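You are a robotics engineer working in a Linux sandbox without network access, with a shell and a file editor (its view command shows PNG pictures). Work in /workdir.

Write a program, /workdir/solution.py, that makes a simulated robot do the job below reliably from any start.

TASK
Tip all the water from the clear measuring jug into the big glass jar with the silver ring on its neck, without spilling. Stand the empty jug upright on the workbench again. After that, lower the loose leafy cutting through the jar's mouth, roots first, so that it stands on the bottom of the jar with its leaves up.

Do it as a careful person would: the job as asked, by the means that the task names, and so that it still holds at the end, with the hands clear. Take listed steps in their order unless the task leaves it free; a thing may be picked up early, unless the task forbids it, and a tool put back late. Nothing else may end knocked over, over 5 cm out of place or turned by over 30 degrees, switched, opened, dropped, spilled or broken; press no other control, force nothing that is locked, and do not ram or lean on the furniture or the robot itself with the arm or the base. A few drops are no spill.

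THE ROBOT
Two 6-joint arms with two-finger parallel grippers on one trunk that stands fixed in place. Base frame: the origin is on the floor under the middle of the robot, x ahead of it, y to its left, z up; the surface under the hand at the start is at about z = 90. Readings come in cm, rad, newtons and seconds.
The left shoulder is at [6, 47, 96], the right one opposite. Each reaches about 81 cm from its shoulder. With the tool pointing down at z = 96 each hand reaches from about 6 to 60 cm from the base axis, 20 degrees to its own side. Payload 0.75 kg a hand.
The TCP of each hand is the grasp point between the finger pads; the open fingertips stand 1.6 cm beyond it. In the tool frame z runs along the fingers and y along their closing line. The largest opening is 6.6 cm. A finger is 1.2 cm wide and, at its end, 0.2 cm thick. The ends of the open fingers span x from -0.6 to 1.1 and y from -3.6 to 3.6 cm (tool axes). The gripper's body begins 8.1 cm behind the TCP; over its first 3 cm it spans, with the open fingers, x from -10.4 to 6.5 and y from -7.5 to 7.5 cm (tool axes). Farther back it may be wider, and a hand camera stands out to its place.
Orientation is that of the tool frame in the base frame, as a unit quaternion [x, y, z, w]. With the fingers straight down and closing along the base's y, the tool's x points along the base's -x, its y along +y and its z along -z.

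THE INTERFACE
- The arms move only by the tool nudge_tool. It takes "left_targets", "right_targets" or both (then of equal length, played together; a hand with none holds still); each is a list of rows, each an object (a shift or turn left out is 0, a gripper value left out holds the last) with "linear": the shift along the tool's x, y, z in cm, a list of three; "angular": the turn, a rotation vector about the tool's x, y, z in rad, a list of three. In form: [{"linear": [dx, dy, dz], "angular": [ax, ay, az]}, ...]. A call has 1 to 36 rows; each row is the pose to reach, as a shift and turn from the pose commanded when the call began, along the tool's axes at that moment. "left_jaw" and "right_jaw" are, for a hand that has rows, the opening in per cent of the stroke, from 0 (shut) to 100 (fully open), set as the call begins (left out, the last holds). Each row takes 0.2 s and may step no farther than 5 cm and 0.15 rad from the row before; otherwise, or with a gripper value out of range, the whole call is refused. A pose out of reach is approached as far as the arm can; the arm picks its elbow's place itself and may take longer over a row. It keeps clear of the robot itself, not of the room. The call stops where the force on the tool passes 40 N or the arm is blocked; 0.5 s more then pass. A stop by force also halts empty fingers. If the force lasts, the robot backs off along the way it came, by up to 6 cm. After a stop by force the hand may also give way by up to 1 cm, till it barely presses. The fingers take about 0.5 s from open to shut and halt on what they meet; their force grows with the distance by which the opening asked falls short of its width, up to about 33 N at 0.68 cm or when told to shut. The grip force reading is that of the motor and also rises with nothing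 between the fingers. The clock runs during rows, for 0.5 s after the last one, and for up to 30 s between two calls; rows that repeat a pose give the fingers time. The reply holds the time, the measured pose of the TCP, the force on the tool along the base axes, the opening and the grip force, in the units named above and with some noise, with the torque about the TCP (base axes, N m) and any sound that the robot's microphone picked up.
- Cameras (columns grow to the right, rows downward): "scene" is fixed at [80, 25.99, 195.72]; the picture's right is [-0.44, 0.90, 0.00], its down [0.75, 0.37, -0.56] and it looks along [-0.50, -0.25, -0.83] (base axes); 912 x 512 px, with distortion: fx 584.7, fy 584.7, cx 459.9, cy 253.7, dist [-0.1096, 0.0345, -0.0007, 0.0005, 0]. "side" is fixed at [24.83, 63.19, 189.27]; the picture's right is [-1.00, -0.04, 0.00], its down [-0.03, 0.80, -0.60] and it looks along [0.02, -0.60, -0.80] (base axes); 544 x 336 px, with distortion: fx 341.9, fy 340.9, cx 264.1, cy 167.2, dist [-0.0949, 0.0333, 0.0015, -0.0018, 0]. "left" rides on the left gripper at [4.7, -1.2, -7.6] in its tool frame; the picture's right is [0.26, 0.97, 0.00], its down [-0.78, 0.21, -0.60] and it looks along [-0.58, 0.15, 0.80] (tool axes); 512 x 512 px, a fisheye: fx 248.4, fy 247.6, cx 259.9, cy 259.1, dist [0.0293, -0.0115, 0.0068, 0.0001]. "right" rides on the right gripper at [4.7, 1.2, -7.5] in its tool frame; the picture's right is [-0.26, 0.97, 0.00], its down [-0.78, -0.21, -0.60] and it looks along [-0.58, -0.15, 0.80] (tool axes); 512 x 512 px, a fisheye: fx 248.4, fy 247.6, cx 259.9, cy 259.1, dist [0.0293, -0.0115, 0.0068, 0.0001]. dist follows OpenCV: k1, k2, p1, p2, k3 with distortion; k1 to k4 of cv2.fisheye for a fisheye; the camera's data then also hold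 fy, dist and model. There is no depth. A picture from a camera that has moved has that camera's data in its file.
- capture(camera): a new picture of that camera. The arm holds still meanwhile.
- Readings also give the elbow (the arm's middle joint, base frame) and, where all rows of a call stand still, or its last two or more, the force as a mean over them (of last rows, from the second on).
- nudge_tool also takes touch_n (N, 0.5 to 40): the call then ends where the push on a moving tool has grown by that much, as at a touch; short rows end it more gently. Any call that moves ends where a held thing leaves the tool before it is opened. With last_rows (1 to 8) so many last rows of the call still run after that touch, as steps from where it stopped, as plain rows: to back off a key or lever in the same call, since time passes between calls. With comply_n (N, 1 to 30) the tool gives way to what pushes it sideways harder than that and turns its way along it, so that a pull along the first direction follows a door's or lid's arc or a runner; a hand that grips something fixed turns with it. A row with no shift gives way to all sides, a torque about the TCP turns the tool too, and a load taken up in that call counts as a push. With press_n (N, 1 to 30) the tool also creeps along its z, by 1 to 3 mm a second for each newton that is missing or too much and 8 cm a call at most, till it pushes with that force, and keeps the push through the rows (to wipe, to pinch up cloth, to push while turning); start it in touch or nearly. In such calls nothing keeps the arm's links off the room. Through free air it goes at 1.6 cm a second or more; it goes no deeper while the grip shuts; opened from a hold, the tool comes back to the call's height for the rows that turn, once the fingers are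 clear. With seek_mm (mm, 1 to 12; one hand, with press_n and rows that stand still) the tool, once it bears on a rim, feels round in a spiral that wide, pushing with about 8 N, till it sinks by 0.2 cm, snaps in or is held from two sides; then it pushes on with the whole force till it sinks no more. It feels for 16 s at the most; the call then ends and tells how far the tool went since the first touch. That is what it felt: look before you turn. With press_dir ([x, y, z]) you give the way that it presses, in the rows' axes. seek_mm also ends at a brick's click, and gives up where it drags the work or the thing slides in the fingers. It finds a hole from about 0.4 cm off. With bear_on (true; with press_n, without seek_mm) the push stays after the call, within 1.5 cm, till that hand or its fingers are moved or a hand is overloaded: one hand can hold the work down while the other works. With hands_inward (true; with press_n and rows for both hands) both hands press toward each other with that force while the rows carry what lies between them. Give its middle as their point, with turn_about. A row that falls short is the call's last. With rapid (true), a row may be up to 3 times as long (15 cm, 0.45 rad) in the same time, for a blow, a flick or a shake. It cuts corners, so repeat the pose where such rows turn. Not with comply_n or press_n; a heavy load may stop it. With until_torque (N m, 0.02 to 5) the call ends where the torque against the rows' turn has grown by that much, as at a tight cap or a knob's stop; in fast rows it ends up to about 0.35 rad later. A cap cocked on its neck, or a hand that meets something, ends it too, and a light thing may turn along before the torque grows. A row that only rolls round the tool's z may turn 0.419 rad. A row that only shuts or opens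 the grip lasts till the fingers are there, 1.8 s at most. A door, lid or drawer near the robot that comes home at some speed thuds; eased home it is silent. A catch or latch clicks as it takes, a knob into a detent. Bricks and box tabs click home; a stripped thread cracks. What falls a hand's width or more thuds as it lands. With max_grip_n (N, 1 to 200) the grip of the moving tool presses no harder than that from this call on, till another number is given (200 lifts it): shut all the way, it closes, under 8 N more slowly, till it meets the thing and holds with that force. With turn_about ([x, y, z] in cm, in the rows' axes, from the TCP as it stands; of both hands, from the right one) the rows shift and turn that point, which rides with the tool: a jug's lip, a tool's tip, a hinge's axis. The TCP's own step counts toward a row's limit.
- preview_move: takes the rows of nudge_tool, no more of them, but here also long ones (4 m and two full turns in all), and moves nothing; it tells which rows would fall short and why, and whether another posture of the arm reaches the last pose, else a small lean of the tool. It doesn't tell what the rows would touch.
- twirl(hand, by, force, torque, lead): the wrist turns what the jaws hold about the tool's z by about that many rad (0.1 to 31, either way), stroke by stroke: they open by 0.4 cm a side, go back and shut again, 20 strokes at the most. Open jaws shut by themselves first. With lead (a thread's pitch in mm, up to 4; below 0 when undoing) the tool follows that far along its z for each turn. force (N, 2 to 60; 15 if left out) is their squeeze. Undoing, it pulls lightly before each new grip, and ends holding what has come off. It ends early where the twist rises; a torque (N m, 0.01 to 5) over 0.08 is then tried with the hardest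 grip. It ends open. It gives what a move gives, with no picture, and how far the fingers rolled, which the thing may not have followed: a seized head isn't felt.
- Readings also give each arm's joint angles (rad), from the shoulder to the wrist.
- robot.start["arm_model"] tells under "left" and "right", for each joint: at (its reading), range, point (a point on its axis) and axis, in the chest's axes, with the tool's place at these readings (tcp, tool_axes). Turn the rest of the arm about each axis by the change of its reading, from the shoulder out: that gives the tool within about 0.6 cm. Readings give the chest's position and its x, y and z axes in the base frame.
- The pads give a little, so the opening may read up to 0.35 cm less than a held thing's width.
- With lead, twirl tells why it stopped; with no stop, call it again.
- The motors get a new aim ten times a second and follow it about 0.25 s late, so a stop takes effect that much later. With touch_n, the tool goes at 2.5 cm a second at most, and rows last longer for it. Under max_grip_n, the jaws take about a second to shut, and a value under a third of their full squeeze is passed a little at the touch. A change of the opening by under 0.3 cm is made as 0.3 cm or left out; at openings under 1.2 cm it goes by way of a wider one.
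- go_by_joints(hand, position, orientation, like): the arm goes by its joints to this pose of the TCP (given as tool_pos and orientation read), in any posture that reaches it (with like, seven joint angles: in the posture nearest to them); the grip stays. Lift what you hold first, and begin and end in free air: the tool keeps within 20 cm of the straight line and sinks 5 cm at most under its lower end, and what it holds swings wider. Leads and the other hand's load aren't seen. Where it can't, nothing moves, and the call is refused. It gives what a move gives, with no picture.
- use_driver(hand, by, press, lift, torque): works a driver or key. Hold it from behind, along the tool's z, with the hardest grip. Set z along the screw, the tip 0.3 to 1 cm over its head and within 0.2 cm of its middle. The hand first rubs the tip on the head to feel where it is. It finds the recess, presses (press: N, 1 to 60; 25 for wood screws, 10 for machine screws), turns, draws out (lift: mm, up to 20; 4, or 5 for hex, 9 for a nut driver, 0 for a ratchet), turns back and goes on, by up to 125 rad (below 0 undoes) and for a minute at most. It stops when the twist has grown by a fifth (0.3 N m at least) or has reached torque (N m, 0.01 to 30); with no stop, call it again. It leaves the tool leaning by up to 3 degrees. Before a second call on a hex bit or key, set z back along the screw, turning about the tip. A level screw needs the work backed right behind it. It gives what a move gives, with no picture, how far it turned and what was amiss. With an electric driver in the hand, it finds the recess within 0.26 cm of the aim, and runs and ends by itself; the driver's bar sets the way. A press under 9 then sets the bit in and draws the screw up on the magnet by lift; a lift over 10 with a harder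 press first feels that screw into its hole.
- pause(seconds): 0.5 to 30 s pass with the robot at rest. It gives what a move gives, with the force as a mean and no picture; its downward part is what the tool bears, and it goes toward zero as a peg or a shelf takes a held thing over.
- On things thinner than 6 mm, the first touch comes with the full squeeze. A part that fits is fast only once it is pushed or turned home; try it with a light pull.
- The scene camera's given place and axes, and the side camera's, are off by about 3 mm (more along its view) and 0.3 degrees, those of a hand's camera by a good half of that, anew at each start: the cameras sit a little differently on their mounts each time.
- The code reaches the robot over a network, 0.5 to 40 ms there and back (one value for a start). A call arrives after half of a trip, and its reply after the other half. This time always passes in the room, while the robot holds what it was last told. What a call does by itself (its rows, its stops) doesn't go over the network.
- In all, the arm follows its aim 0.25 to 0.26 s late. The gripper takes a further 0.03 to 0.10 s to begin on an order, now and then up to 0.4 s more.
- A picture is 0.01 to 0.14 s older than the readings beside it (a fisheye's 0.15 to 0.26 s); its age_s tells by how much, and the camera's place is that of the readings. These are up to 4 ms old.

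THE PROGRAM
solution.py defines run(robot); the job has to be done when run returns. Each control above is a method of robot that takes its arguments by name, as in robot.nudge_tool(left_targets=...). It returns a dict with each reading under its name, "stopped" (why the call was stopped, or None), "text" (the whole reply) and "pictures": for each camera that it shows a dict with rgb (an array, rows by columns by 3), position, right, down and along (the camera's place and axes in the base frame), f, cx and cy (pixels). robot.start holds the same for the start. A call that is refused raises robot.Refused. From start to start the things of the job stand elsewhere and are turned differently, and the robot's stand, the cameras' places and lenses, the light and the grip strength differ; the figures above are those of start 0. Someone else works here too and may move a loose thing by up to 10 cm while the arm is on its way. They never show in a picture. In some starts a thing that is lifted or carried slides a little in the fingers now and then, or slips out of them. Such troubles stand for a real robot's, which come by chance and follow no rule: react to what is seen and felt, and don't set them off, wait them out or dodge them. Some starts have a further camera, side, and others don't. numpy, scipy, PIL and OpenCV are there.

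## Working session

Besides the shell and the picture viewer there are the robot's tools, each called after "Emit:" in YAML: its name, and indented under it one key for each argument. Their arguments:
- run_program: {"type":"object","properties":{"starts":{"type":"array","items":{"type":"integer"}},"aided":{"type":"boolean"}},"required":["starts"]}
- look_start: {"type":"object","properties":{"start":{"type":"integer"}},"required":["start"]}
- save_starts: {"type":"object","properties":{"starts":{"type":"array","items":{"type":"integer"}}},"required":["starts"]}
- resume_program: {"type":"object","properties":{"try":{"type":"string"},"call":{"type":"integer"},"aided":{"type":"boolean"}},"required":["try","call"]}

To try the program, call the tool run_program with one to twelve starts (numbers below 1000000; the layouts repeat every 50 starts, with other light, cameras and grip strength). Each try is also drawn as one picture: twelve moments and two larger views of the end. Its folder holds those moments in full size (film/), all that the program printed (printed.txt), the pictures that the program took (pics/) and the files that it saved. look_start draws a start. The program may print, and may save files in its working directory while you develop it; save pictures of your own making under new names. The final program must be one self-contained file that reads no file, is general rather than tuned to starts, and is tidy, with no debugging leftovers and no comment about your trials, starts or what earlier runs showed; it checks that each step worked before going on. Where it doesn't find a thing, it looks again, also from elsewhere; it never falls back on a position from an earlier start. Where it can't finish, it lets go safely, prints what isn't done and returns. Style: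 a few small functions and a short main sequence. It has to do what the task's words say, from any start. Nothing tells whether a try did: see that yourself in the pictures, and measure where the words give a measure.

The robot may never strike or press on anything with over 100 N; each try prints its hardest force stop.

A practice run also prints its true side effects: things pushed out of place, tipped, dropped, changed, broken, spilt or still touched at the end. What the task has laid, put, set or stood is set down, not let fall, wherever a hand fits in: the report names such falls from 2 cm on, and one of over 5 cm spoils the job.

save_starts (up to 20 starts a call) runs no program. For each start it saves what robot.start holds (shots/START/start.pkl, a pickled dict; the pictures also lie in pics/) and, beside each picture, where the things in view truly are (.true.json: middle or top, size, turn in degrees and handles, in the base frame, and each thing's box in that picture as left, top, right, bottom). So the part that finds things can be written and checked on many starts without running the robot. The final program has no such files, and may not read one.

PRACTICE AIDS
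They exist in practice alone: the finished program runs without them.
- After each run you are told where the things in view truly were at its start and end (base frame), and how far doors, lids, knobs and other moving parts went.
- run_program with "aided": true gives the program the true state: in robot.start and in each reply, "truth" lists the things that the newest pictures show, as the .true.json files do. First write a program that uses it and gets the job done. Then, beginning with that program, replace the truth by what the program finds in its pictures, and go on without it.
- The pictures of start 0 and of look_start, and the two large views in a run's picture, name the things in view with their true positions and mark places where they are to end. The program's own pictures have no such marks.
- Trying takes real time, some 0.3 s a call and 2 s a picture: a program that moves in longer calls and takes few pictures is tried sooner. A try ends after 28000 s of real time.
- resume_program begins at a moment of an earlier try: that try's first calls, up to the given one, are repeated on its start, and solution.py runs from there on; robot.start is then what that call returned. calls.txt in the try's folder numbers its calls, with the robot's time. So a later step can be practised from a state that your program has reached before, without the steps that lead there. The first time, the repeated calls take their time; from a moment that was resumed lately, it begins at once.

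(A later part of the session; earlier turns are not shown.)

```bash
cd /workdir && cut -c1-260 runs/044_start179/log.txt | head -60
```

```text
0 n8 t12 pour>survey jar/s:1.00*1.0 jar/l:0.95*1.0 jar/r:0.69*1.0 ev 4.9 | err [-0.14  0.53  0.03 -1.25] jar [-0.14  0.53] b [ 0.1 -0.   0.   0.9  1.4 -3.8] [-0.2 -0.5 -0.   3.1 -2.4  4.2]
0 n8 t12 pour>survey jar/s:1.00*1.0 jar/l:0.95*1.0 jar/r:0.68*1.0 jug/s:0.64*0.8 jug/l:0.79*1.0 jug/r:0.15*1.0 ev 2.2 | err [-0.36  0.27  0.01  0.7 ] jar [0.1  0.55] b [ 0.1  0.1  0.2  0.4  1.5 -3.5] [ 0.  -0.5  0.1  3.2 -2.6  4.5]
0 n8 t12 pour>survey jar/s:1.00*1.0 jar/l:0.95*1.0 jar/r:0.61*1.0 cut/s:0.91*1.0 cut/l:0.71*1.0 cut/r:0.99*1.0 ev 4.4 | err [-0.46  0.14 -0.05 -0.64] jar [ 0.33 -0.22] b [ 0.   0.2  0.2  0.5  1.1 -3.5] [ 0.  -0.5  0.1  3.6  0.2  3.7]
  plan jug 0.0 0
  plan jug 0.46 ('left', array([ 9.1,  0. , 12.4]), 60, -93)
1 n14 t48 pour>fetch>turn_round>grip jar/s:1.00*1.0 jar/r:0.47*1.0 jug/s:0.97*0.4 jug/l:0.49*0.5 jug/r:0.55*1.0 ev 1.2 | err [-0.15  0.07  0.08 -3.05] jar [0.11 0.04] b [ 0.2 -0.   0.3  1.3  0.7 -0.3] [ 0.  -1.8 -0.4  8.6 -0.4 -2.3]
2 n20 t53 pour>fetch>turn_round>grip jar/s:1.00*1.0 jar/l:0.00*0.2 jar/r:0.46*1.0 jug/s:0.97*0.4 jug/l:0.45*0.4 jug/r:0.49*0.9 ev 1.1 | err [ 0.04  0.08  0.01 -2.62] jar [ 0.15 -0.16] b [ 0.2 -0.1  0.1  1.5  1.  -0.1] [ 0.1 -1.9 -0.4  8.8 -0.2 -2.3]
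3 n25 t57 pour>fetch>turn_round>grip jar/s:1.00*1.0 jar/l:0.00*0.1 jar/r:0.60*1.0 jug/s:0.98*0.4 jug/l:0.29*0.4 jug/r:0.70*0.8 ev 0.8 | err [ -0.04   0.17  -0.06 -13.98] jar [0.32 0.43] b [ 0.2 -1.6 -0.3  7.1  0.4 -1. ]
4 n31 t62 pour>fetch>turn_round>grip jar/s:1.00*0.8 jar/l:0.55*0.2 jar/r:0.52*1.0 jug/s:0.96*0.4 jug/l:0.19*0.4 jug/r:0.67*0.8 ev 0.8 | err [ -0.13   0.08   0.06 -11.28] jar [0.03 0.04] b [-0.4 -0.   0.   1.4 -2.2 -0.9] [ 0.1 -1.7 -0.4  7.7 -0.4 -1.5]
  !! moved 32 measuring jug [38.2, 13.8, 97.2] -65.0 -> [38.2, 15.3, 97.2] -57.0 tilt 0
5 n36 t67 let_go jar/s:1.00*1.0 jar/r:0.56*1.0 ev 2.5 | err [ 0.35  0.31  0.02 -1.8 ] jar [0.35 0.31] b [ 0.  -1.7 -0.4  7.6 -0.9 -0.6]
5 n36 t67 let_go jar/s:1.00*1.0 jar/r:0.60*1.0 cut/s:0.91*1.0 cut/r:1.00*1.0 ev 3.1 | err [-1.11  0.07 -0.01  0.74] jar [ 0.79 -0.04] b [ 0.2 -1.  -0.2  4.   0.2  3.1]
6 n41 t99 pour>survey jar/s:1.00*1.0 jar/l:0.97*1.0 jar/r:0.75*1.0 ev 5.0 | err [ 0.24  0.21 -0.   -1.49] jar [0.24 0.21] b [ 0.1  0.1  0.1  0.9  1.3 -3.9] [-0.1 -1.  -0.3  4.2 -1.6  3.2]
6 n41 t99 pour>survey jar/s:1.00*1.0 jar/l:0.95*1.0 jar/r:0.66*1.0 jug/s:0.70*0.7 jug/l:0.82*0.9 jug/r:0.22*1.0 ev 2.1 | err [-0.16  0.36  0.01  0.76] jar [0.34 0.35] b [ 0.1  0.2  0.2  0.5  1.3 -3.7] [-0.1 -0.9 -0.2  3.9 -1.9  3.7]
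6 n41 t99 pour>survey jar/s:1.00*1.0 jar/l:0.97*1.0 jar/r:0.62*1.0 cut/s:0.89*1.0 cut/l:0.71*1.0 cut/r:1.00*1.0 ev 4.4 | err [-0.64  0.04 -0.04  0.35] jar [ 0.44 -0.02] b [ 0.1  0.2  0.2  0.5  1.1 -3.6] [ 0.2 -0.8 -0.2  3.5 -0.   3.1]
  plan jug 0.0 0
  plan jug 0.25 ('left', array([ 9.1,  0. , 12.4]), 60, -91)
7 n47 t135 pour>fetch>turn_round>grip jar/s:1.00*1.0 jar/r:0.62*1.0 jug/s:0.93*0.4 jug/l:0.50*0.5 jug/r:0.14*1.0 ev 0.7 | err [ 0.09  0.22  0.01 -1.02] jar [ 0.36 -0.  ] b [ 0.   0.3  0.2  0.2  0.6 -3.2] [-0.  -0.9 -0.2  3.9 -1.5  3.9]
8 n53 t140 pour>fetch>turn_round>grip jar/s:1.00*1.0 jar/r:0.58*1.0 jug/s:0.87*0.4 jug/l:0.47*0.4 jug/r:0.13*0.9 ev 0.6 | err [ 0.04  0.26 -0.02 -0.44] jar [0.34 0.03] b [ 0.   0.4  0.1 -0.   0.7 -2.6] [-0.  -0.8 -0.2  3.9 -1.7  4. ]
9 n59 t144 pour>fetch>turn_round>grip jar/s:1.00*1.0 jar/r:0.61*1.0 jug/s:0.83*0.4 jug/l:0.48*0.4 jug/r:0.18*0.8 ev 0.5 | err [ 0.11  0.38 -0.03 -0.96] jar [0.4  0.07] b [ 0.   0.4  0.1 -0.1  0.8 -2.4] [-0.  -0.8 -0.2  3.8 -1.8  4.3]
10 n65 t149 pour>fetch>turn_round>grip jar/s:1.00*1.0 jar/r:0.62*1.0 jug/s:0.89*0.4 jug/l:0.45*0.5 jug/r:-0.02*0.7 ev 0.6 | err [0.22 0.01 0.04 1.77] jar [0.56 0.  ] b [ 0.2  0.4  0.1 -0.2  1.4 -1.7] [ 0.  -0.8 -0.2  3.8 -1.7  4.6]
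  release jug est z 0.03 true 0.0 tilt 1 Fz [-2.4, -5.4, 1.0, 3.9, 4.6, -0.3, -0.8]
11 n83 t173 pour>fetch>turn_round>survey jar/s:1.00*1.0 jar/l:0.93*1.0 jar/r:0.66*1.0 jug/s:0.65*0.7 jug/l:0.73*0.9 jug/r:0.68*1.0 ev 2.8 | err [-0.07  0.12  0.01 -0.9 ] jar [0.17 0.13] b [ 0.1  0.3  0.2  0.2  1.3 -3. ] [ 0.3 -0.7 -0.1  3.2 -0.2  3.2]
  plan jug 0.8 ('left', array([ 9.5 , -0.6 ,  9.65]), 30, -149)
12 n90 t198 pour>fetch>grip jar/s:1.00*1.0 jar/r:0.48*1.0 jug/s:0.80*1.0 jug/l:0.75*0.6 jug/r:0.40*0.9 ev 2.0 | err [ 0.05  0.11 -0.01 -1.2 ] jar [ 0.16 -0.17] b [-0.4  0.3  0.3  0.6 -0.4 -2.9] [ 0.  -0.8 -0.2  3.8 -1.6  3.9]
13 n97 t204 pour>fetch>grip jar/s:1.00*1.0 jar/r:0.66*1.0 jug/s:0.74*1.0 jug/l:0.73*0.5 jug/r:0.60*0.9 ev 2.6 | err [ 0.03  0.17  0.   -0.06] jar [ 0.27 -0.05] b [-0.4  0.3  0.3  0.7 -0.4 -2.5] [ 0.3 -0.7 -0.1  3.2 -0.   3.5]
14 n103 t208 pour>fetch>grip jar/s:1.00*1.0 jar/r:0.48*1.0 jug/s:0.76*1.0 jug/l:0.72*0.5 jug/r:0.18*0.8 ev 1.9 | err [ 0.03  0.49 -0.01 -0.67] jar [ 0.58 -0.11] b [-0.4  0.3  0.2  0.5 -0.2 -1.9] [-0.  -0.8 -0.1  3.8 -1.6  4.4]
15 n109 t214 pour>fetch>grip jar/s:1.00*1.0 jar/r:0.66*1.0 jug/s:0.81*1.0 jug/l:0.71*0.4 jug/r:0.57*0.8 ev 2.4 | err [-0.03  0.41  0.   -0.35] jar [0.48 0.11] b [-0.3  0.3  0.2  0.4  0.1 -1.9] [ 0.3 -0.7 -0.1  3.2 -0.1  3.6]
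16 n117 t223 pour>fetch jar/s:0.98*0.8 jar/l:0.56*0.7 jar/r:0.51*1.0 jug/s:0.75*0.9 jug/l:0.61*0.3 jug/r:0.21*0.6 ev 1.4 | tilt 6 true [-1.89 28.79 18.96] err [-1.5   1.14  1.78] was [-0.62  0.17  1.58] rot [1. 0. 3.] w 0.88 b [-1.6  0.8 -0.8 -0.3 -0.8 -2.1]
  plan jug 0.71 ('left', array([ 9.62, -0.21,  9.67]), 30, -147)
17 n124 t234 pour>fetch jar/s:0.95*0.7 jar/l:0.20*0.6 jar/r:1.00*1.0 jug/s:0.80*0.9 jug/l:0.51*0.3 jug/r:0.56*0.5 ev 1.7 | tilt 7 true [-2.25 28.84 19.07] err [-0.53  0.27  0.59] was [-0.41  0.28  1.85] rot [-1. -1.  2.] w 0.88 b [-1.2  0.6 -0.7  0.3  0.1 -3.3
18 n129 t240 pour>fetch jar/s:1.00*1.0 jar/r:1.00*1.0 jug/s:0.83*0.9 jug/l:0.62*0.3 jug/r:0.69*0.9 ev 2.3 | tilt 4 true [-14.    15.15  20.63] err [0.35 0.15 0.21] was [0.18 0.42 0.98] rot [-4. -1. -0.] w 0.84 b [-0.4  0.4 -0.5  0.8  2.1 -2.5]
19 n134 t246 pour>fetch jar/s:1.00*1.0 jar/r:1.00*1.0 jug/s:0.92*0.7 jug/l:0.77*0.3 jug/r:0.58*0.6 ev 1.6 | tilt 9 true [-7.8  -5.02 19.62] err [ 0.    0.14 -0.01] was [ 0.52 -0.4   0.56] rot [-1. -1.  0.] w 0.8 b [-0.   0.3 -0.2  1.1  2.6 -3.2]
20 n141 t253 pour jar/s:1.00*1.0 jar/r:1.00*1.0 jug/s:0.92*0.7 jug/l:0.68*0.2 jug/r:0.72*0.7 ev 2.0 | tilt 21 true [-5.24 -3.79 21.2 ] err [-0.13  0.14 -0.19] was [-0.11  0.17  0.01] rot [-1. -2.  1.] w 0.8 b [-0.   0.3 -0.1  1.6  2.3 -3.2]
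21 n148 t259 pour jar/s:1.00*1.0 jar/l:0.00*0.1 jar/r:0.97*1.0 jug/s:0.94*0.6 jug/l:0.81*0.2 jug/r:0.64*0.7 ev 1.3 | tilt 33 true [-3.16 -2.63 22.01] err [-0.01  0.17 -0.16] was [-0.03  0.01 -0.1 ] rot [-0. -1.  1.] w 0.8 b [ 0.1  0.4 -0.   1.4  2.2 -2.8]
22 n155 t265 pour jar/s:0.94*1.0 jar/l:0.52*0.3 jar/r:1.00*1.0 jug/s:0.86*0.4 jug/l:0.82*0.2 jug/r:0.62*0.8 ev 0.9 | tilt 46 true [-1.71 -1.46 21.12] err [-0.09  0.3   0.02] was [-0.2   0.31 -0.02] rot [-0. -0.  2.] w 0.8 b [ 0.1  0.5  0.1  0.7  1.9 -2.8]
23 n162 t273 pour jar/s:0.99*1.0 jar/l:0.95*0.4 jar/r:0.90*1.0 jug/s:0.57*0.4 jug/l:0.82*0.2 jug/r:0.55*0.7 ev 0.7 | tilt 56 true [-0.94 -0.8  20.81] err [-0.3   0.43 -0.06] was [-0.15  0.28 -0.01] rot [-1. -0.  2.] w 0.8 b [ 0.1  0.5  0.2  0.6  1.7 -2.7]
24 n175 t295 pour jar/s:1.00*0.4 jar/l:0.00*0.1 jar/r:0.75*1.0 jug/s:0.90*0.4 jug/l:0.72*0.2 jug/r:0.40*0.8 ev 0.4 | tilt 99 true [ 0.33 -0.96 21.44] err [ 0.02 -0.02  0.12] was [-1.65  0.4  -0.25] rot [ 1.  0. -0.] w 0.6 b [0.  0.2 0.1 2.1 1.  1.1]
25 n187 t321 stand_jug>put_back jar/s:0.97*0.9 jar/l:0.00*0.1 jar/r:1.00*1.0 jug/s:0.90*0.9 jug/l:0.49*0.2 jug/r:0.76*0.6 ev 2.2 | tilt 12 true [-5.95 27.84 17.42] err [ 3.49  0.04 -0.12] was [ 3.5   0.61 -0.77] rot [-27.   1.  -1.] w 0.32 b [ 0.3 -0.5 -0.4  3
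  release jug est z -0.02 true 0.0 tilt 0 Fz [1.3, -4.8, 2.2, 3.6, 3.0, 2.3, 3.3, 4.9, 8.5, 0.9]
26 n210 t360 stand_jug jar/s:1.00*1.0 jar/l:0.95*1.0 jar/r:0.68*1.0 jug/s:0.68*0.6 jug/l:0.70*0.5 jug/r:0.71*1.0 ev 2.3 | err [ 0.14  0.    0.01 -0.62] jar [ 0.03 -0.1 ] b [-0.1  0.2 -0.2  0.2  1.6 -3. ] [-0.1 -0.6  0.1  2.7  0.1  3.6]
27 n214 t364 plant>survey jar/s:1.00*1.0 jar/l:0.94*1.0 jar/r:0.63*1.0 ev 4.8 | err [ 0.25  0.18 -0.01 -1.04] jar [0.25 0.18] b [-0.1  0.2 -0.2  0.3  1.8 -3.6] [-0.4 -0.8  0.1  3.4 -1.7  4.3]
27 n214 t364 plant>survey jar/s:1.00*1.0 jar/l:0.94*1.0 jar/r:0.66*1.0 cut/s:0.91*1.0 cut/l:0.69*0.6 cut/r:0.99*1.0 ev 3.8 | err [-0.55 -0.06 -0.05 -0.54] jar [ 0.4  -0.09] b [-0.1  0.2 -0.2  0.2  1.5 -3.5] [-0.1 -0.7  0.1  3.4  0.1  3.5]
  plan cutting 0.77 ('right', array([ 0.83, -0.27, 21.21]), 12, -130)
28 n220 t388 plant>fetch>grip jar/s:1.00*1.0 jar/l:0.94*0.9 jar/r:0.69*0.4 cut/s:0.92*1.0 cut/l:0.63*0.5 cut/r:0.03*0.5 ev 2.3 | err [-0.43 -0.07 -0.04 -1.22] jar [ 0.44 -0.25] b [-0.1  0.2 -0.2  0.1  1.4 -3.3] [-0.9  0.1 -0.1 -0.5 -4.5  6.6]
29 n225 t392 plant>fetch>grip jar/s:1.00*1.0 jar/l:0.96*0.9 jar/r:0.15*0.8 cut/s:0.92*1.0 cut/l:0.63*0.5 cut/r:1.00*0.6 ev 2.9 | err [-0.83  0.93 -0.07 -3.32] jar [ 0.7 -1.1] b [-0.2  0.2 -0.2  0.   1.1 -3.3] [-0.7  0.8 -0.  -2.9 -3.4  1.8]
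30 n230 t395 plant>fetch>grip jar/s:1.00*1.0 jar/l:0.96*1.0 jar/r:0.17*0.5 cut/s:0.93*1.0 cut/l:0.68*0.5 cut/r:1.00*0.6 ev 3.0 | err [-0.88  0.81 -0.06 -2.22] jar [ 0.74 -0.96] b [-0.1  0.3 -0.1  0.   1.2 -3.3] [-0.6  1.  -0.1 -3.7 -2.9  1.8]
31 n236 t401 plant>fetch>grip jar/s:1.00*1.0 jar/l:0.95*1.0 jar/r:0.17*0.4 cut/s:0.92*1.0 cut/l:0.62*0.5 cut/r:0.98*0.5 ev 2.9 | err [-0.9   0.69 -0.05 -1.47] jar [ 0.73 -0.84] b [-0.1  0.3 -0.1  0.1  1.2 -3.4] [-0.5  1.1 -0.1 -4.2 -2.5  1.6]
32 n245 t410 plant>fetch jar/s:1.00*1.0 jar/l:0.93*0.9 cut/s:0.87*1.0 cut/l:0.48*0.8 cut/r:0.97*0.4 ev 2.9 | tilt 2 true [ -0.56 -14.59   6.82] err [ 0.09 -0.06 -0.3 ] was [-0.04 -0.84 -0.33] rot [-0.  0. -1.] w 0.12 b [-0.5  1.3 -0.2 -4.9 -1.9  2. ]
  plan cutting 0.94 ('right', array([ 0.57, -0.43, 21.16]), 14, -171)
33 n252 t421 plant>fetch jar/s:1.00*1.0 jar/l:1.00*1.0 cut/s:0.89*1.0 cut/l:0.91*1.0 cut/r:0.97*0.4 ev 3.7 | tilt 3 true [ -0.43 -14.38   7.06] err [ 0.14 -0.54 -0.41] was [ 0.15 -0.52 -0.25] rot [ 1. -0. -1.] w 0.12 b [-0.4  1.3 -0.2 -5.2 -1.6  1.7]
34 n257 t427 plant>fetch jar/s:1.00*1.0 jar/l:1.00*1.0 cut/s:0.78*1.0 cut/l:0.90*0.6 cut/r:1.00*0.4 ev 2.6 | tilt 2 true [ 0.35 -6.77 21.04] err [-0.   -0.22 -0.35] was [-0.51 -0.03 -0.55] rot [ 0. -0. -0.] w 0.12 b [-0.4  1.2 -0.2 -4.  -1.5  1.9]
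35 n262 t431 plant>fetch jar/s:0.98*1.0 jar/l:1.00*1.0 cut/s:0.93*1.0 cut/l:0.99*0.7 cut/r:1.00*0.4 ev 3.1 | tilt 0 true [ 0.21 -0.06 20.2 ] err [-0.04 -0.04 -0.31] was [ 0.03 -0.29 -0.34] rot [-0. -0. -0.] w 0.12 b [-0.6  1.2 -0.2 -4.1 -1.7  2.4]
36 n266 t433 plant jar/s:0.98*1.0 jar/l:1.00*1.0 cut/s:0.92*1.0 cut/l:0.98*0.7 cut/r:1.00*0.4 ev 3.1 | tilt 0 true [ 0.21  0.04 20.2 ] err [-0.03 -0.15 -0.29] was [-0.06 -0.12 -0.26] rot [-0. -0. -1.] w 0.12 b [-0.6  1.2 -0.2 -4.1 -1.8  2.3]
37 n273 t438 plant jar/s:0.94*1.0 jar/l:0.95*1.0 cut/s:0.92*1.0 cut/l:0.99*0.7 cut/r:1.00*0.4 ev 3.2 | tilt 1 true [-0.13  0.25 18.78] err [ 0.17  0.03 -0.29] was [ 0.22 -0.11 -0.34] rot [-0.  0.  1.] w 0.12 b [-0.7  1.2 -0.2 -4.1 -1.8  2.5]
38 n280 t443 plant jar/s:0.93*1.0 jar/l:0.99*1.0 cut/s:0.91*1.0 cut/l:0.96*0.7 cut/r:1.00*0.4 ev 3.2 | tilt 1 true [ 0.14  0.18 18.25] err [ 0.08 -0.34 -0.19] was [ 0.11 -0.3  -0.17] rot [ 1. -0.  0.] w 0.12 b [-0.6  1.2 -0.2 -4.2 -1.6  2.4]
39 n286 t448 plant jar/s:0.96*1.0 jar/l:1.00*1.0 cut/s:0.94*1.0 cut/l:0.95*0.8 cut/r:0.99*0.4 ev 3.3 | tilt 1 true [-0.11 -0.17 16.54] err [-0.03  0.11 -0.31] was [-0.02  0.05 -0.26] rot [-1.  0.  0.] w 0.12 b [-0.6  1.3 -0.2 -4.3 -1.5  2.4]
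40 n291 t451 plant jar/s:0.98*1.0 jar/l:1.00*1.0 cut/s:0.92*1.0 cut/l:0.95*1.0 cut/r:1.00*0.4 ev 3.7 | tilt 1 true [-0.47  0.02 13.56] err [ 0.18 -0.15 -0.3 ] was [ 0.33 -0.13 -0.17] rot [0. 1. 1.] w 0.12 b [-0.5  1.3 -0.2 -4.5 -1.2  2.3]
41 n296 t456 plant jar/s:1.00*1.0 jar/l:1.00*1.0 jar/r:0.88*0.4 cut/s:0.68*1.0 cut/l:0.71*1.0 cut/r:1.00*0.4 ev 3.2 | tilt 1 true [-0.47 -0.24  6.84] err [ 0.02 -0.15 -0.25] was [ 0.39  0.12 -0.04] rot [ 0. -0.  0.] w 0.12 b [-0.4  1.7 -0.2 -5.8 -0.8  0.8]
  release cutting est z 0.89 true 0.4000000000000057 tilt 0 Fz [5.2, -4.3, 1.8, 6.1, 4.6, 5.2, 3.0, 7.1, 9.3, 10.2, 11.4, 6.6]
```

```bash
cd /workdir && cut -c1-260 runs/044_start183/log.txt | head -45; grep -h "release\|!!" runs/044_start*/log.txt | cut -c1-160
```

```text
0 n8 t12 pour>survey jar/s:1.00*1.0 jar/l:1.00*1.0 jar/r:0.69*1.0 ev 4.9 | err [-0.18  0.21 -0.   -0.11] jar [-0.18  0.21] b [-0.1  0.1 -0.  -0.5 -0.1 -0.6] [ 0.3 -0.1  0.1  0.7  2.3  2.2]
0 n8 t12 pour>survey jar/s:1.00*1.0 jar/l:1.00*1.0 jar/r:0.68*1.0 jug/s:0.76*0.8 jug/l:0.70*1.0 jug/r:0.37*0.9 ev 2.6 | err [-0.01 -0.07 -0.02 -0.33] jar [-0.11  0.14] b [-0.2  0.   0.1 -0.5 -0.1 -1. ] [ 0.2 -0.1  0.2  0.6  2.4  2.5]
0 n8 t12 pour>survey jar/s:1.00*1.0 jar/l:1.00*1.0 jar/r:0.68*1.0 cut/s:0.99*0.9 cut/l:0.92*0.9 cut/r:0.94*1.0 ev 4.6 | err [-0.17 -0.13 -0.02 -0.69] jar [-0.09 -0.03] b [-0.3  0.1  0.  -0.3 -0.1 -1. ] [ 0.1 -0.3  0.1  1.7  2.4  1.6]
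  plan jug 0.75 ('left', array([ 9.5 , -0.6 ,  9.44]), 35, -153)
1 n14 t49 pour>fetch>grip jar/s:1.00*1.0 jar/r:0.60*1.0 jug/s:0.80*0.8 jug/l:0.81*0.6 jug/r:0.24*0.9 ev 1.6 | err [-0.01  0.19 -0.02  2.97] jar [0.16 0.08] b [-0.2  0.  -0.4 -0.5 -0.3 -2.4] [ 0.1 -0.2  0.2  1.5  2.4  2. ]
2 n20 t55 pour>fetch>grip jar/s:1.00*1.0 jar/r:0.79*1.0 jug/s:0.77*0.8 jug/l:0.82*0.5 jug/r:0.19*0.8 ev 1.6 | err [0.   0.01 0.01 2.77] jar [0.03 0.01] b [-0.   0.  -0.4 -0.4  0.  -2.2] [ 0.1 -0.2  0.2  1.3  2.4  2. ]
3 n25 t59 pour>fetch>grip jar/s:1.00*1.0 jar/r:0.75*1.0 jug/s:0.81*0.8 jug/l:0.84*0.5 jug/r:0.24*0.8 ev 1.6 | err [-0.01 -0.01  0.    2.75] jar [-0.03  0.04] b [ 0.   0.  -0.4 -0.4  0.2 -1.9] [ 0.1 -0.2  0.2  1.3  2.4  2. ]
4 n31 t64 pour>fetch>grip jar/s:1.00*1.0 jar/r:0.75*1.0 jug/s:0.80*0.8 jug/l:0.76*0.4 jug/r:0.21*0.8 ev 1.4 | err [-0.01 -0.11  0.03  2.91] jar [-0.14  0.02] b [ 0.1  0.1 -0.3 -0.5  0.6 -1.8] [ 0.1 -0.2  0.2  1.4  2.3  1.7]
5 n39 t73 pour>fetch jar/s:1.00*1.0 jar/r:0.36*1.0 jug/s:0.87*0.7 jug/l:0.88*0.3 jug/r:0.39*0.7 ev 1.5 | tilt 7 true [13.4  34.51 18.37] err [-0.39 -0.11  0.15] was [-0.44 -0.57  1.98] rot [5. 1. 1.] w 0.95 b [ 0.   0.1 -0.1  0.  -0.8 -0.9]
  plan jug 0.95 ('left', array([ 9.46, -0.41,  9.25]), 38, -146)
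6 n46 t87 pour>fetch jar/s:1.00*1.0 jar/r:1.00*1.0 jug/s:0.94*0.7 jug/l:0.76*0.3 jug/r:0.45*0.4 ev 1.5 | tilt 8 true [12.89 34.51 18.91] err [ 0.2  -0.14 -0.32] was [ 0.2  -0.01 -0.03] rot [ 2. -1.  1.] w 0.95 b [-0.1 -0.1 -0.1  0.8 -1.1 -1.6]
7 n51 t95 pour>fetch jar/s:1.00*1.0 jar/l:0.00*0.1 jar/r:1.00*1.0 jug/s:0.90*0.9 jug/l:0.78*0.3 jug/r:0.72*1.0 ev 2.9 | tilt 5 true [-13.34  23.17  21.6 ] err [ 0.62 -0.38  0.06] was [ 0.48 -0.36 -0.1 ] rot [-5.  1. -0.] w 0.95 b [ 0.3 -0.1 -0.2  1.1  1.1  0.4
8 n56 t102 pour>fetch jar/s:1.00*1.0 jar/r:1.00*1.0 jug/s:0.88*0.9 jug/l:0.84*0.3 jug/r:0.85*0.5 ev 2.2 | tilt 10 true [-7.43 -5.44 20.37] err [-0.09 -0.13 -0.42] was [-0.15  0.29 -0.08] rot [-0. -0. -0.] w 0.95 b [ 0.5 -0.3 -0.1  1.5  1.7  0.7]
9 n63 t109 pour jar/s:1.00*1.0 jar/l:0.00*0.2 jar/r:1.00*1.0 jug/s:0.96*0.8 jug/l:0.87*0.3 jug/r:0.65*0.6 ev 2.2 | tilt 22 true [-5.15 -3.63 21.44] err [-0.16  0.13 -0.19] was [-0.13 -0.07 -0.19] rot [ 1. -0.  0.] w 0.95 b [ 0.5 -0.2 -0.1  1.4  1.4  0. ]
10 n70 t115 pour jar/s:1.00*1.0 jar/l:0.56*0.4 jar/r:1.00*1.0 jug/s:0.83*0.8 jug/l:0.82*0.3 jug/r:0.50*0.8 ev 1.9 | tilt 34 true [-3.08 -2.32 21.86] err [-0.09  0.28 -0.12] was [-0.23  0.09 -0.22] rot [ 0. -0.  1.] w 0.95 b [ 0.4 -0.  -0.   0.4  1.  -0.4]
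11 n77 t121 pour jar/s:1.00*1.0 jar/l:0.64*0.3 jar/r:0.99*1.0 jug/s:0.75*0.7 jug/l:0.93*0.3 jug/r:0.59*0.9 ev 1.4 | tilt 46 true [-1.6  -1.44 21.44] err [-0.01  0.19 -0.06] was [-0.09  0.17 -0.09] rot [-0.  0.  1.] w 0.95 b [ 0.4  0.  -0.1  0.4  1.  -0.4]
12 n84 t128 pour jar/s:0.97*1.0 jar/l:0.00*0.2 jar/r:0.97*1.0 jug/s:0.75*0.5 jug/l:0.86*0.3 jug/r:0.67*0.9 ev 1.1 | tilt 56 true [-0.91 -0.84 21.08] err [ 0.05 -0.17 -0.38] was [ 0.07  0.06 -0.17] rot [-1. -1.  0.] w 0.95 b [ 0.3  0.1 -0.1  0.4  1.   0.3]
13 n97 t150 pour jar/s:0.88*0.5 jar/l:0.00*0.1 jar/r:0.86*1.0 jug/s:0.68*0.5 jug/l:0.80*0.3 jug/r:0.57*0.8 ev 1.2 | tilt 99 true [-0.56 -0.15 20.87] err [-0.05  0.29 -0.09] was [-0.75 -0.53 -0.07] rot [3. 1. 0.] w 0.92 b [ 0.2  0.3 -0.1  0.1 -0.4  1.2]
14 n109 t177 stand_jug>put_back jar/s:1.00*1.0 jar/r:1.00*1.0 jug/s:0.81*0.7 jug/l:0.85*0.3 jug/r:0.38*0.6 ev 1.1 | tilt 2 true [12.49 33.96 16.67] err [ 0.43 -0.51 -0.91] was [ 0.13 -0.06  0.3 ] rot [ 5. -5. -1.] w 0.92 b [-0.5 -0.7 -0.2  3.9 -3.  -3.9]
  release jug est z 0.26 true -0.9000000000000057 tilt 8 Fz [3.6, -6.1, 0.5, -3.9, -4.5, 0.1, 5.5, 0.7, 5.8, -2.5]
  !! moved 117 measuring jug [39.0, 33.8, 97.7] -94.0 -> [38.3, 34.1, 97.2] -83.0 tilt 0
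15 n131 t211 stand_jug jar/s:1.00*1.0 jar/r:0.61*1.0 jug/s:0.86*0.8 jug/l:0.76*1.0 jug/r:0.46*1.0 ev 3.0 | err [ 0.14  0.06  0.02 -0.08] jar [-0.03 -0.18] b [-0.1  0.1  0.1 -0.6 -0.8 -2.3] [ 0.3 -0.1  0.6  0.5  2.3  2.5]
16 n135 t214 plant>survey jar/s:1.00*1.0 jar/r:0.62*1.0 ev 2.8 | err [-0.09 -0.02 -0.01  0.48] jar [-0.09 -0.02] b [ 0.2 -0.1  0.6  0.6  2.2  2.5]
16 n135 t214 plant>survey jar/s:1.00*1.0 jar/r:0.61*1.0 cut/s:0.98*0.9 cut/r:0.93*1.0 ev 3.2 | err [-0.28 -0.13 -0.02 -0.24] jar [-0.08 -0.01] b [ 0.2 -0.3  0.6  1.5  2.1  1.8]
  plan cutting 0.44 ('right', array([ 0.91, -0.52, 21.03]), 2, -94)
17 n141 t238 plant>fetch>grip jar/s:1.00*1.0 jar/r:0.13*0.8 cut/s:0.99*0.9 cut/r:0.99*0.7 ev 2.6 | err [-0.42  0.23  0.01 -0.49] jar [0.19 0.08] b [ 1.   0.8  0.4 -2.4  4.6  2.2]
18 n146 t245 plant>fetch>grip jar/s:1.00*1.0 jar/r:0.10*0.8 cut/s:0.98*0.9 cut/r:1.00*0.5 ev 2.3 | err [-0.6   0.31  0.01 -0.21] jar [0.29 0.19] b [ 1.   0.9  0.4 -2.5  4.8  1.5]
19 n152 t253 plant>fetch>grip jar/s:1.00*1.0 jar/r:0.34*0.8 cut/s:0.99*0.9 cut/r:0.94*0.5 ev 2.2 | err [-0.32  0.3  -0.01 -0.38] jar [0.29 0.05] b [ 1.   0.9  0.4 -2.6  4.6  1.5]
20 n158 t261 plant>fetch>grip jar/s:1.00*1.0 jar/r:0.43*0.8 ev 2.2 | err [-0.02  0.22 -0.05  0.43] jar [-0.02  0.22] b [ 0.6  0.9  0.4 -2.5  3.   1.6]
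20 n158 t261 plant>fetch>grip jar/s:1.00*1.0 jar/r:0.33*0.8 cut/s:1.00*0.9 cut/r:0.97*0.4 ev 2.2 | err [-0.3   0.23  0.04 -0.6 ] jar [0.24 0.01] b [ 0.9  1.   0.4 -2.9  3.8  1.3]
21 n165 t273 plant>fetch jar/s:1.00*1.0 jar/r:0.43*0.8 ev 2.3 | err [ 0.01  0.78 -0.01 -2.8 ] jar [0.01 0.78] b [ 0.4  0.5  0.4 -1.2  3.  -4.1]
21 n165 t273 plant>fetch jar/s:1.00*1.0 jar/r:0.33*0.8 cut/s:0.90*0.9 cut/r:1.00*0.3 ev 1.9 | tilt 5 true [ -0.13 -30.31   5.49] err [0.08 0.31 0.23] was [2.99 1.05 0.32] rot [ 0.  0. -0.] w 0.0 b [ 1.   0.7  0.5 -1.1  4.3  0.8]
  plan cutting 0.91 ('right', array([ 0.64, -0.64, 20.64]), 0, -97)
22 n171 t286 plant>fetch jar/s:1.00*1.0 jar/l:1.00*1.0 jar/r:0.37*0.8 cut/s:0.92*0.9 cut/l:0.95*1.0 cut/r:1.00*0.3 ev 3.2 | tilt 4 true [  0.18 -30.18   5.75] err [-0.04  0.35  0.29] was [0.03 0.25 0.25] rot [-0. -0. -0.] w 0.0 b [ 1.   0.7  0.5 -1.1  4.2  0.8
23 n176 t291 plant>fetch jar/s:1.00*1.0 jar/l:1.00*1.0 jar/r:0.00*0.1 cut/s:0.98*0.9 cut/l:0.91*1.0 cut/r:1.00*0.3 ev 3.4 | tilt 3 true [  0.54 -13.31  12.06] err [-0.13  0.17  0.12] was [-0.44 -0.2   0.11] rot [-1. -0.  0.] w 0.0 b [ 1.   0.8  0.4 -1.2  3.7 -
24 n181 t296 plant>fetch jar/s:0.94*1.0 jar/l:0.95*1.0 cut/s:0.99*0.9 cut/l:1.00*0.7 cut/r:1.00*0.3 ev 3.0 | tilt 2 true [ 0.75  0.54 19.89] err [-0.11 -0.1  -0.03] was [-0.53 -0.48 -0.16] rot [-0. -1. -0.] w 0.0 b [ 0.9  0.6  0.4  0.1  2.8 -0.7]
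25 n185 t298 plant jar/s:0.92*1.0 jar/l:0.95*1.0 cut/s:1.00*0.9 cut/l:1.00*0.7 cut/r:1.00*0.3 ev 3.0 | tilt 2 true [ 0.85  0.55 19.98] err [-0.18 -0.07 -0.08] was [-0.23 -0.09 -0.07] rot [-0. -1. -0.] w 0.0 b [ 0.9  0.5  0.4  0.1  2.8 -0.9]
26 n192 t304 plant jar/s:0.95*1.0 jar/l:0.96*1.0 cut/s:0.99*0.9 cut/l:0.99*0.8 cut/r:1.00*0.3 ev 3.1 | tilt 0 true [ 0.12  0.22 18.8 ] err [-0.2  -0.07 -0.07] was [-0.2  -0.03 -0.11] rot [-0. -1. -0.] w 0.0 b [ 0.9  0.5  0.4  0.2  2.8 -0.8]
27 n199 t309 plant jar/s:0.98*1.0 jar/l:0.90*1.0 cut/s:1.00*0.9 cut/l:0.99*0.8 cut/r:1.00*0.3 ev 3.2 | tilt 1 true [-0.08  0.   18.05] err [ 0.2  -0.   -0.01] was [0.19 0.01 0.02] rot [ 1. -0.  0.] w 0.0 b [ 0.9  0.5  0.4  0.2  2.8 -0.8]
28 n205 t313 plant jar/s:1.00*1.0 jar/l:0.98*1.0 cut/s:0.99*0.9 cut/l:0.95*0.9 cut/r:1.00*0.3 ev 3.4 | tilt 0 true [ 0.12 -0.08 16.2 ] err [-0.02  0.09 -0.15] was [ 0.05  0.11 -0.1 ] rot [ 0. -0. -0.] w 0.0 b [ 1.   0.6  0.3  0.1  2.8 -0.7]
29 n210 t317 plant jar/s:0.98*1.0 jar/l:0.99*1.0 cut/s:0.99*0.9 cut/l:0.95*1.0 cut/r:1.00*0.3 ev 3.7 | tilt 1 true [ 0.07  0.1  13.55] err [-0.16 -0.09 -0.07] was [-0.06 -0.02 -0.  ] rot [-0. -1.  0.] w 0.0 b [ 1.   0.7  0.3 -0.2  3.  -0.7]
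30 n215 t322 plant jar/s:0.95*1.0 jar/l:1.00*1.0 cut/s:0.93*0.9 cut/l:0.76*1.0 cut/r:1.00*0.3 ev 3.2 | tilt 2 true [-0.02 -0.26  7.6 ] err [-0.21 -0.11 -0.07] was [ 0.09 -0.12 -0.03] rot [-0. -1. -1.] w 0.0 b [ 1.1  0.9  0.4 -0.8  2.9 -0.6]
  release cutting est z 0.30 true 0.4000000000000057 tilt 1 Fz [5.0, 6.2, -0.2, 4.5, 6.1, 5.3, 6.0, 6.4, 4.7]
31 n235 t344 plant jar/s:1.00*1.0 jar/l:0.92*1.0 jar/r:0.04*0.8 cut/s:0.78*0.9 cut/l:0.60*1.0 cut/r:0.52*0.6 ev 2.8 | err [-0.12  0.34 -0.34  0.04] jar [0.32 0.14] b [ 0.   0.1  0.1 -0.3 -0.4 -1.3] [ 1.1  1.2  0.3 -2.   3.1 -0.6]
end 237 t 355.5 real 1004 [([38.2, 34.0, 97.2], -84.0, 0), ([27.8, 7.3, 98.7], -120.0, 0), ([26.2, 12.1, 104.3], -97.0, 0)]
  !! moved 42 measuring jug [37.0, 33.7, 97.2] -6.0 -> [36.9, 33.1, 97.2] -7.0 tilt 0
  release jug est z -0.40 true 0.0 tilt 0 Fz [-5.2, 1.6, 3.9, 3.0, 2.8, 5.9, 3.4, 5.3, 7.7, 5.6]
  release cutting est z 0.15 true 0.09999999999999432 tilt 4 Fz [2.7, 4.8, -3.4, -3.9, 0.6, -5.9, -7.2, -6.4]
  !! moved 177 pothos cutting [29.3, -11.8, 104.6] -26.0 -> [28.7, -12.2, 104.1] -25.0 tilt 2
  !! moved 179 pothos cutting [28.7, -12.2, 104.1] -25.0 -> [28.4, -12.3, 103.9] -25.0 tilt 0
  release cutting est z 0.26 true 0.29999999999999716 tilt 0 Fz [2.9, 5.3, -4.1, -1.2, 2.9, 4.8, 2.9, 4.7, 6.3, 5.9]
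  release jug est z -0.44 true -0.09999999999999432 tilt 0 Fz [-1.0, 0.4, 5.6, 5.1, 4.7, 5.5, 4.4, 7.2, 9.5, 8.7]
  release cutting est z 0.66 true 0.29999999999999716 tilt 0 Fz [4.5, -1.9, -0.2, 5.3, 4.3, 4.5, 5.0, 3.9, 5.4, 6.1, 9.0, 0.9]
  release jug est z -0.20 true -0.29999999999999716 tilt 3 Fz [-9.7, 5.9, 3.5, 5.1, 5.1, 1.7, 6.3, 5.9, 9.8, 0.9]
  !! moved 118 measuring jug [33.0, 14.6, 97.4] 180.0 -> [33.5, 14.6, 97.2] 180.0 tilt 0
  release cutting est z 0.37 true 0.4000000000000057 tilt 0 Fz [5.9, -2.2, -1.4, 5.9, 5.8, 5.9, 6.5, 7.0, 9.3, 4.0]
  release jug est z -0.21 true -0.09999999999999432 tilt 1 Fz [-3.9, -2.5, 3.1, 1.8, 2.2, 4.3, 2.9, 3.6, 8.4, 4.4]
  release cutting est z 0.50 true 0.29999999999999716 tilt 1 Fz [5.8, -3.2, -1.4, 5.1, 2.5, 4.9, 5.3, 3.2, 7.3, 6.9, 10.6, 3.0]
  !! moved 233 pothos cutting [42.5, -3.6, 104.4] 123.0 -> [42.5, -4.1, 104.3] 122.0 tilt 0
  release jug est z 0.04 true -0.20000000000000284 tilt 1 Fz [5.4, -3.4, 4.3, 4.7, 4.6, 4.7, 5.6, 5.5, 8.1, 5.5]
  release cutting est z 0.31 true 0.20000000000000284 tilt 1 Fz [5.5, -3.6, -1.7, 5.1, 3.6, 5.0, 5.2, 6.8, 7.4, 6.5]
  !! moved 233 pothos cutting [34.7, -4.4, 104.3] 101.0 -> [36.4, -4.6, 106.5] 99.0 tilt 13
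  !! moved 234 pothos cutting [36.4, -4.6, 106.5] 99.0 -> [35.9, -3.3, 104.4] 116.0 tilt 0
  release jug est z 0.12 true -0.09999999999999432 tilt 1 Fz [5.9, 4.7, 4.9, 4.6, 3.9, -7.7, -6.7, -7.3]
  release jug est z 0.05 true -0.29999999999999716 tilt 2 Fz [-8.6, 5.4, 4.0, 1.4, 3.6, 4.7, 5.0, 7.9, 9.3, 9.4]
  !! moved 167 measuring jug [43.9, 15.7, 97.4] -175.0 -> [44.2, 15.8, 97.2] -176.0 tilt 0
  release cutting est z 0.22 true 0.29999999999999716 tilt 2 Fz [5.9, -3.2, 1.9, 6.0, 5.5, 2.8, 6.0, 4.7, 4.3, 3.7, 6.4, 8.2]
  !! moved 278 pothos cutting [54.7, 1.5, 104.5] -99.0 -> [54.9, 1.7, 104.3] -99.0 tilt 0
  !! moved 32 measuring jug [38.2, 13.8, 97.2] -65.0 -> [38.2, 15.3, 97.2] -57.0 tilt 0
  release jug est z 0.03 true 0.0 tilt 1 Fz [-2.4, -5.4, 1.0, 3.9, 4.6, -0.3, -0.8]
  release jug est z -0.02 true 0.0 tilt 0 Fz [1.3, -4.8, 2.2, 3.6, 3.0, 2.3, 3.3, 4.9, 8.5, 0.9]
  release cutting est z 0.89 true 0.4000000000000057 tilt 0 Fz [5.2, -4.3, 1.8, 6.1, 4.6, 5.2, 3.0, 7.1, 9.3, 10.2, 11.4, 6.6]
  release jug est z -0.35 true 0.0 tilt 0 Fz [-3.2, 4.5, 2.7, 4.7, 4.6, 3.6, 6.3, 6.2, 9.9, 4.4]
  release cutting est z 0.23 true 0.4000000000000057 tilt 1 Fz [6.9, -3.5, -0.4, 5.5, 5.8, 4.5, 4.5, 4.4, 6.9, 5.1, 1.3]
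  !! moved 226 pothos cutting [35.0, 14.4, 104.5] -111.0 -> [35.0, 14.7, 104.3] -110.0 tilt 0
  release jug est z 0.26 true -0.9000000000000057 tilt 8 Fz [3.6, -6.1, 0.5, -3.9, -4.5, 0.1, 5.5, 0.7, 5.8, -2.5]
  !! moved 117 measuring jug [39.0, 33.8, 97.7] -94.0 -> [38.3, 34.1, 97.2] -83.0 tilt 0
  release cutting est z 0.30 true 0.4000000000000057 tilt 1 Fz [5.0, 6.2, -0.2, 4.5, 6.1, 5.3, 6.0, 6.4, 4.7]
  release jug est z -0.14 true -0.09999999999999432 tilt 1 Fz [4.6, -1.6, -3.4, -0.9, 0.9, 4.7, 4.2, 5.0, 8.6, 8.9]
  release cutting est z 0.22 true 0.7999999999999972 tilt 2 Fz [6.6, -3.0, 2.0, 4.9, 4.5, 6.4, 5.5, 6.3, 5.0, 4.9]
  !! moved 238 pothos cutting [27.5, 17.1, 105.0] -107.0 -> [27.8, 16.9, 104.3] -109.0 tilt 0
  !! moved 31 measuring jug [28.3, 35.7, 97.2] 92.0 -> [27.9, 35.7, 97.2] 100.0 tilt 0
  release jug est z 0.05 true 0.0 tilt 0 Fz [7.2, 6.4, 6.5, 5.8, 5.2, 3.5, 3.9, 5.4]
  release jug est z -0.38 true -0.29999999999999716 tilt 2 Fz [4.2, -10.3, 7.5, 5.3, 6.4, 6.5, 7.2, 7.5, 11.6, 11.0]
  !! moved 156 measuring jug [26.7, 36.2, 97.4] 126.0 -> [26.8, 35.9, 97.2] 126.0 tilt 0
  release cutting est z 1.03 true -0.09999999999999432 tilt 8 Fz [2.9, 2.2, 3.8, 4.9, -4.7, -6.6, 10.4]
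  !! moved 205 pothos cutting [30.3, -18.9, 104.8] 80.0 -> [30.2, -19.4, 104.6] 80.0 tilt 6
  !! moved 208 pothos cutting [29.9, -19.4, 104.7] 80.0 -> [30.5, -21.1, 103.9] 80.0 tilt 1
  !! moved 209 pothos cutting [30.5, -21.1, 103.9] 80.0 -> [30.5, -20.8, 103.9] 80.0 tilt 0
  release cutting est z 0.32 true 0.4000000000000057 tilt 0 Fz [6.5, -3.8, 3.4, 5.2, 2.6, 6.7, 5.4, 8.8, 5.4, 8.0, 8.4, 14.8, 5.4]
  release jug est z -0.38 true 0.0 tilt 0 Fz [-2.2, -8.4, -7.8, -1.6, 0.9, 2.7, 3.4, 5.7, 4.0, 7.3, 9.6, 9.4]
  release cutting est z 0.04 true 0.4000000000000057 tilt 1 Fz [6.0, -2.6, 1.2, 5.9, 1.9, 4.8, 4.7, 5.3, 4.9, 5.6]
```

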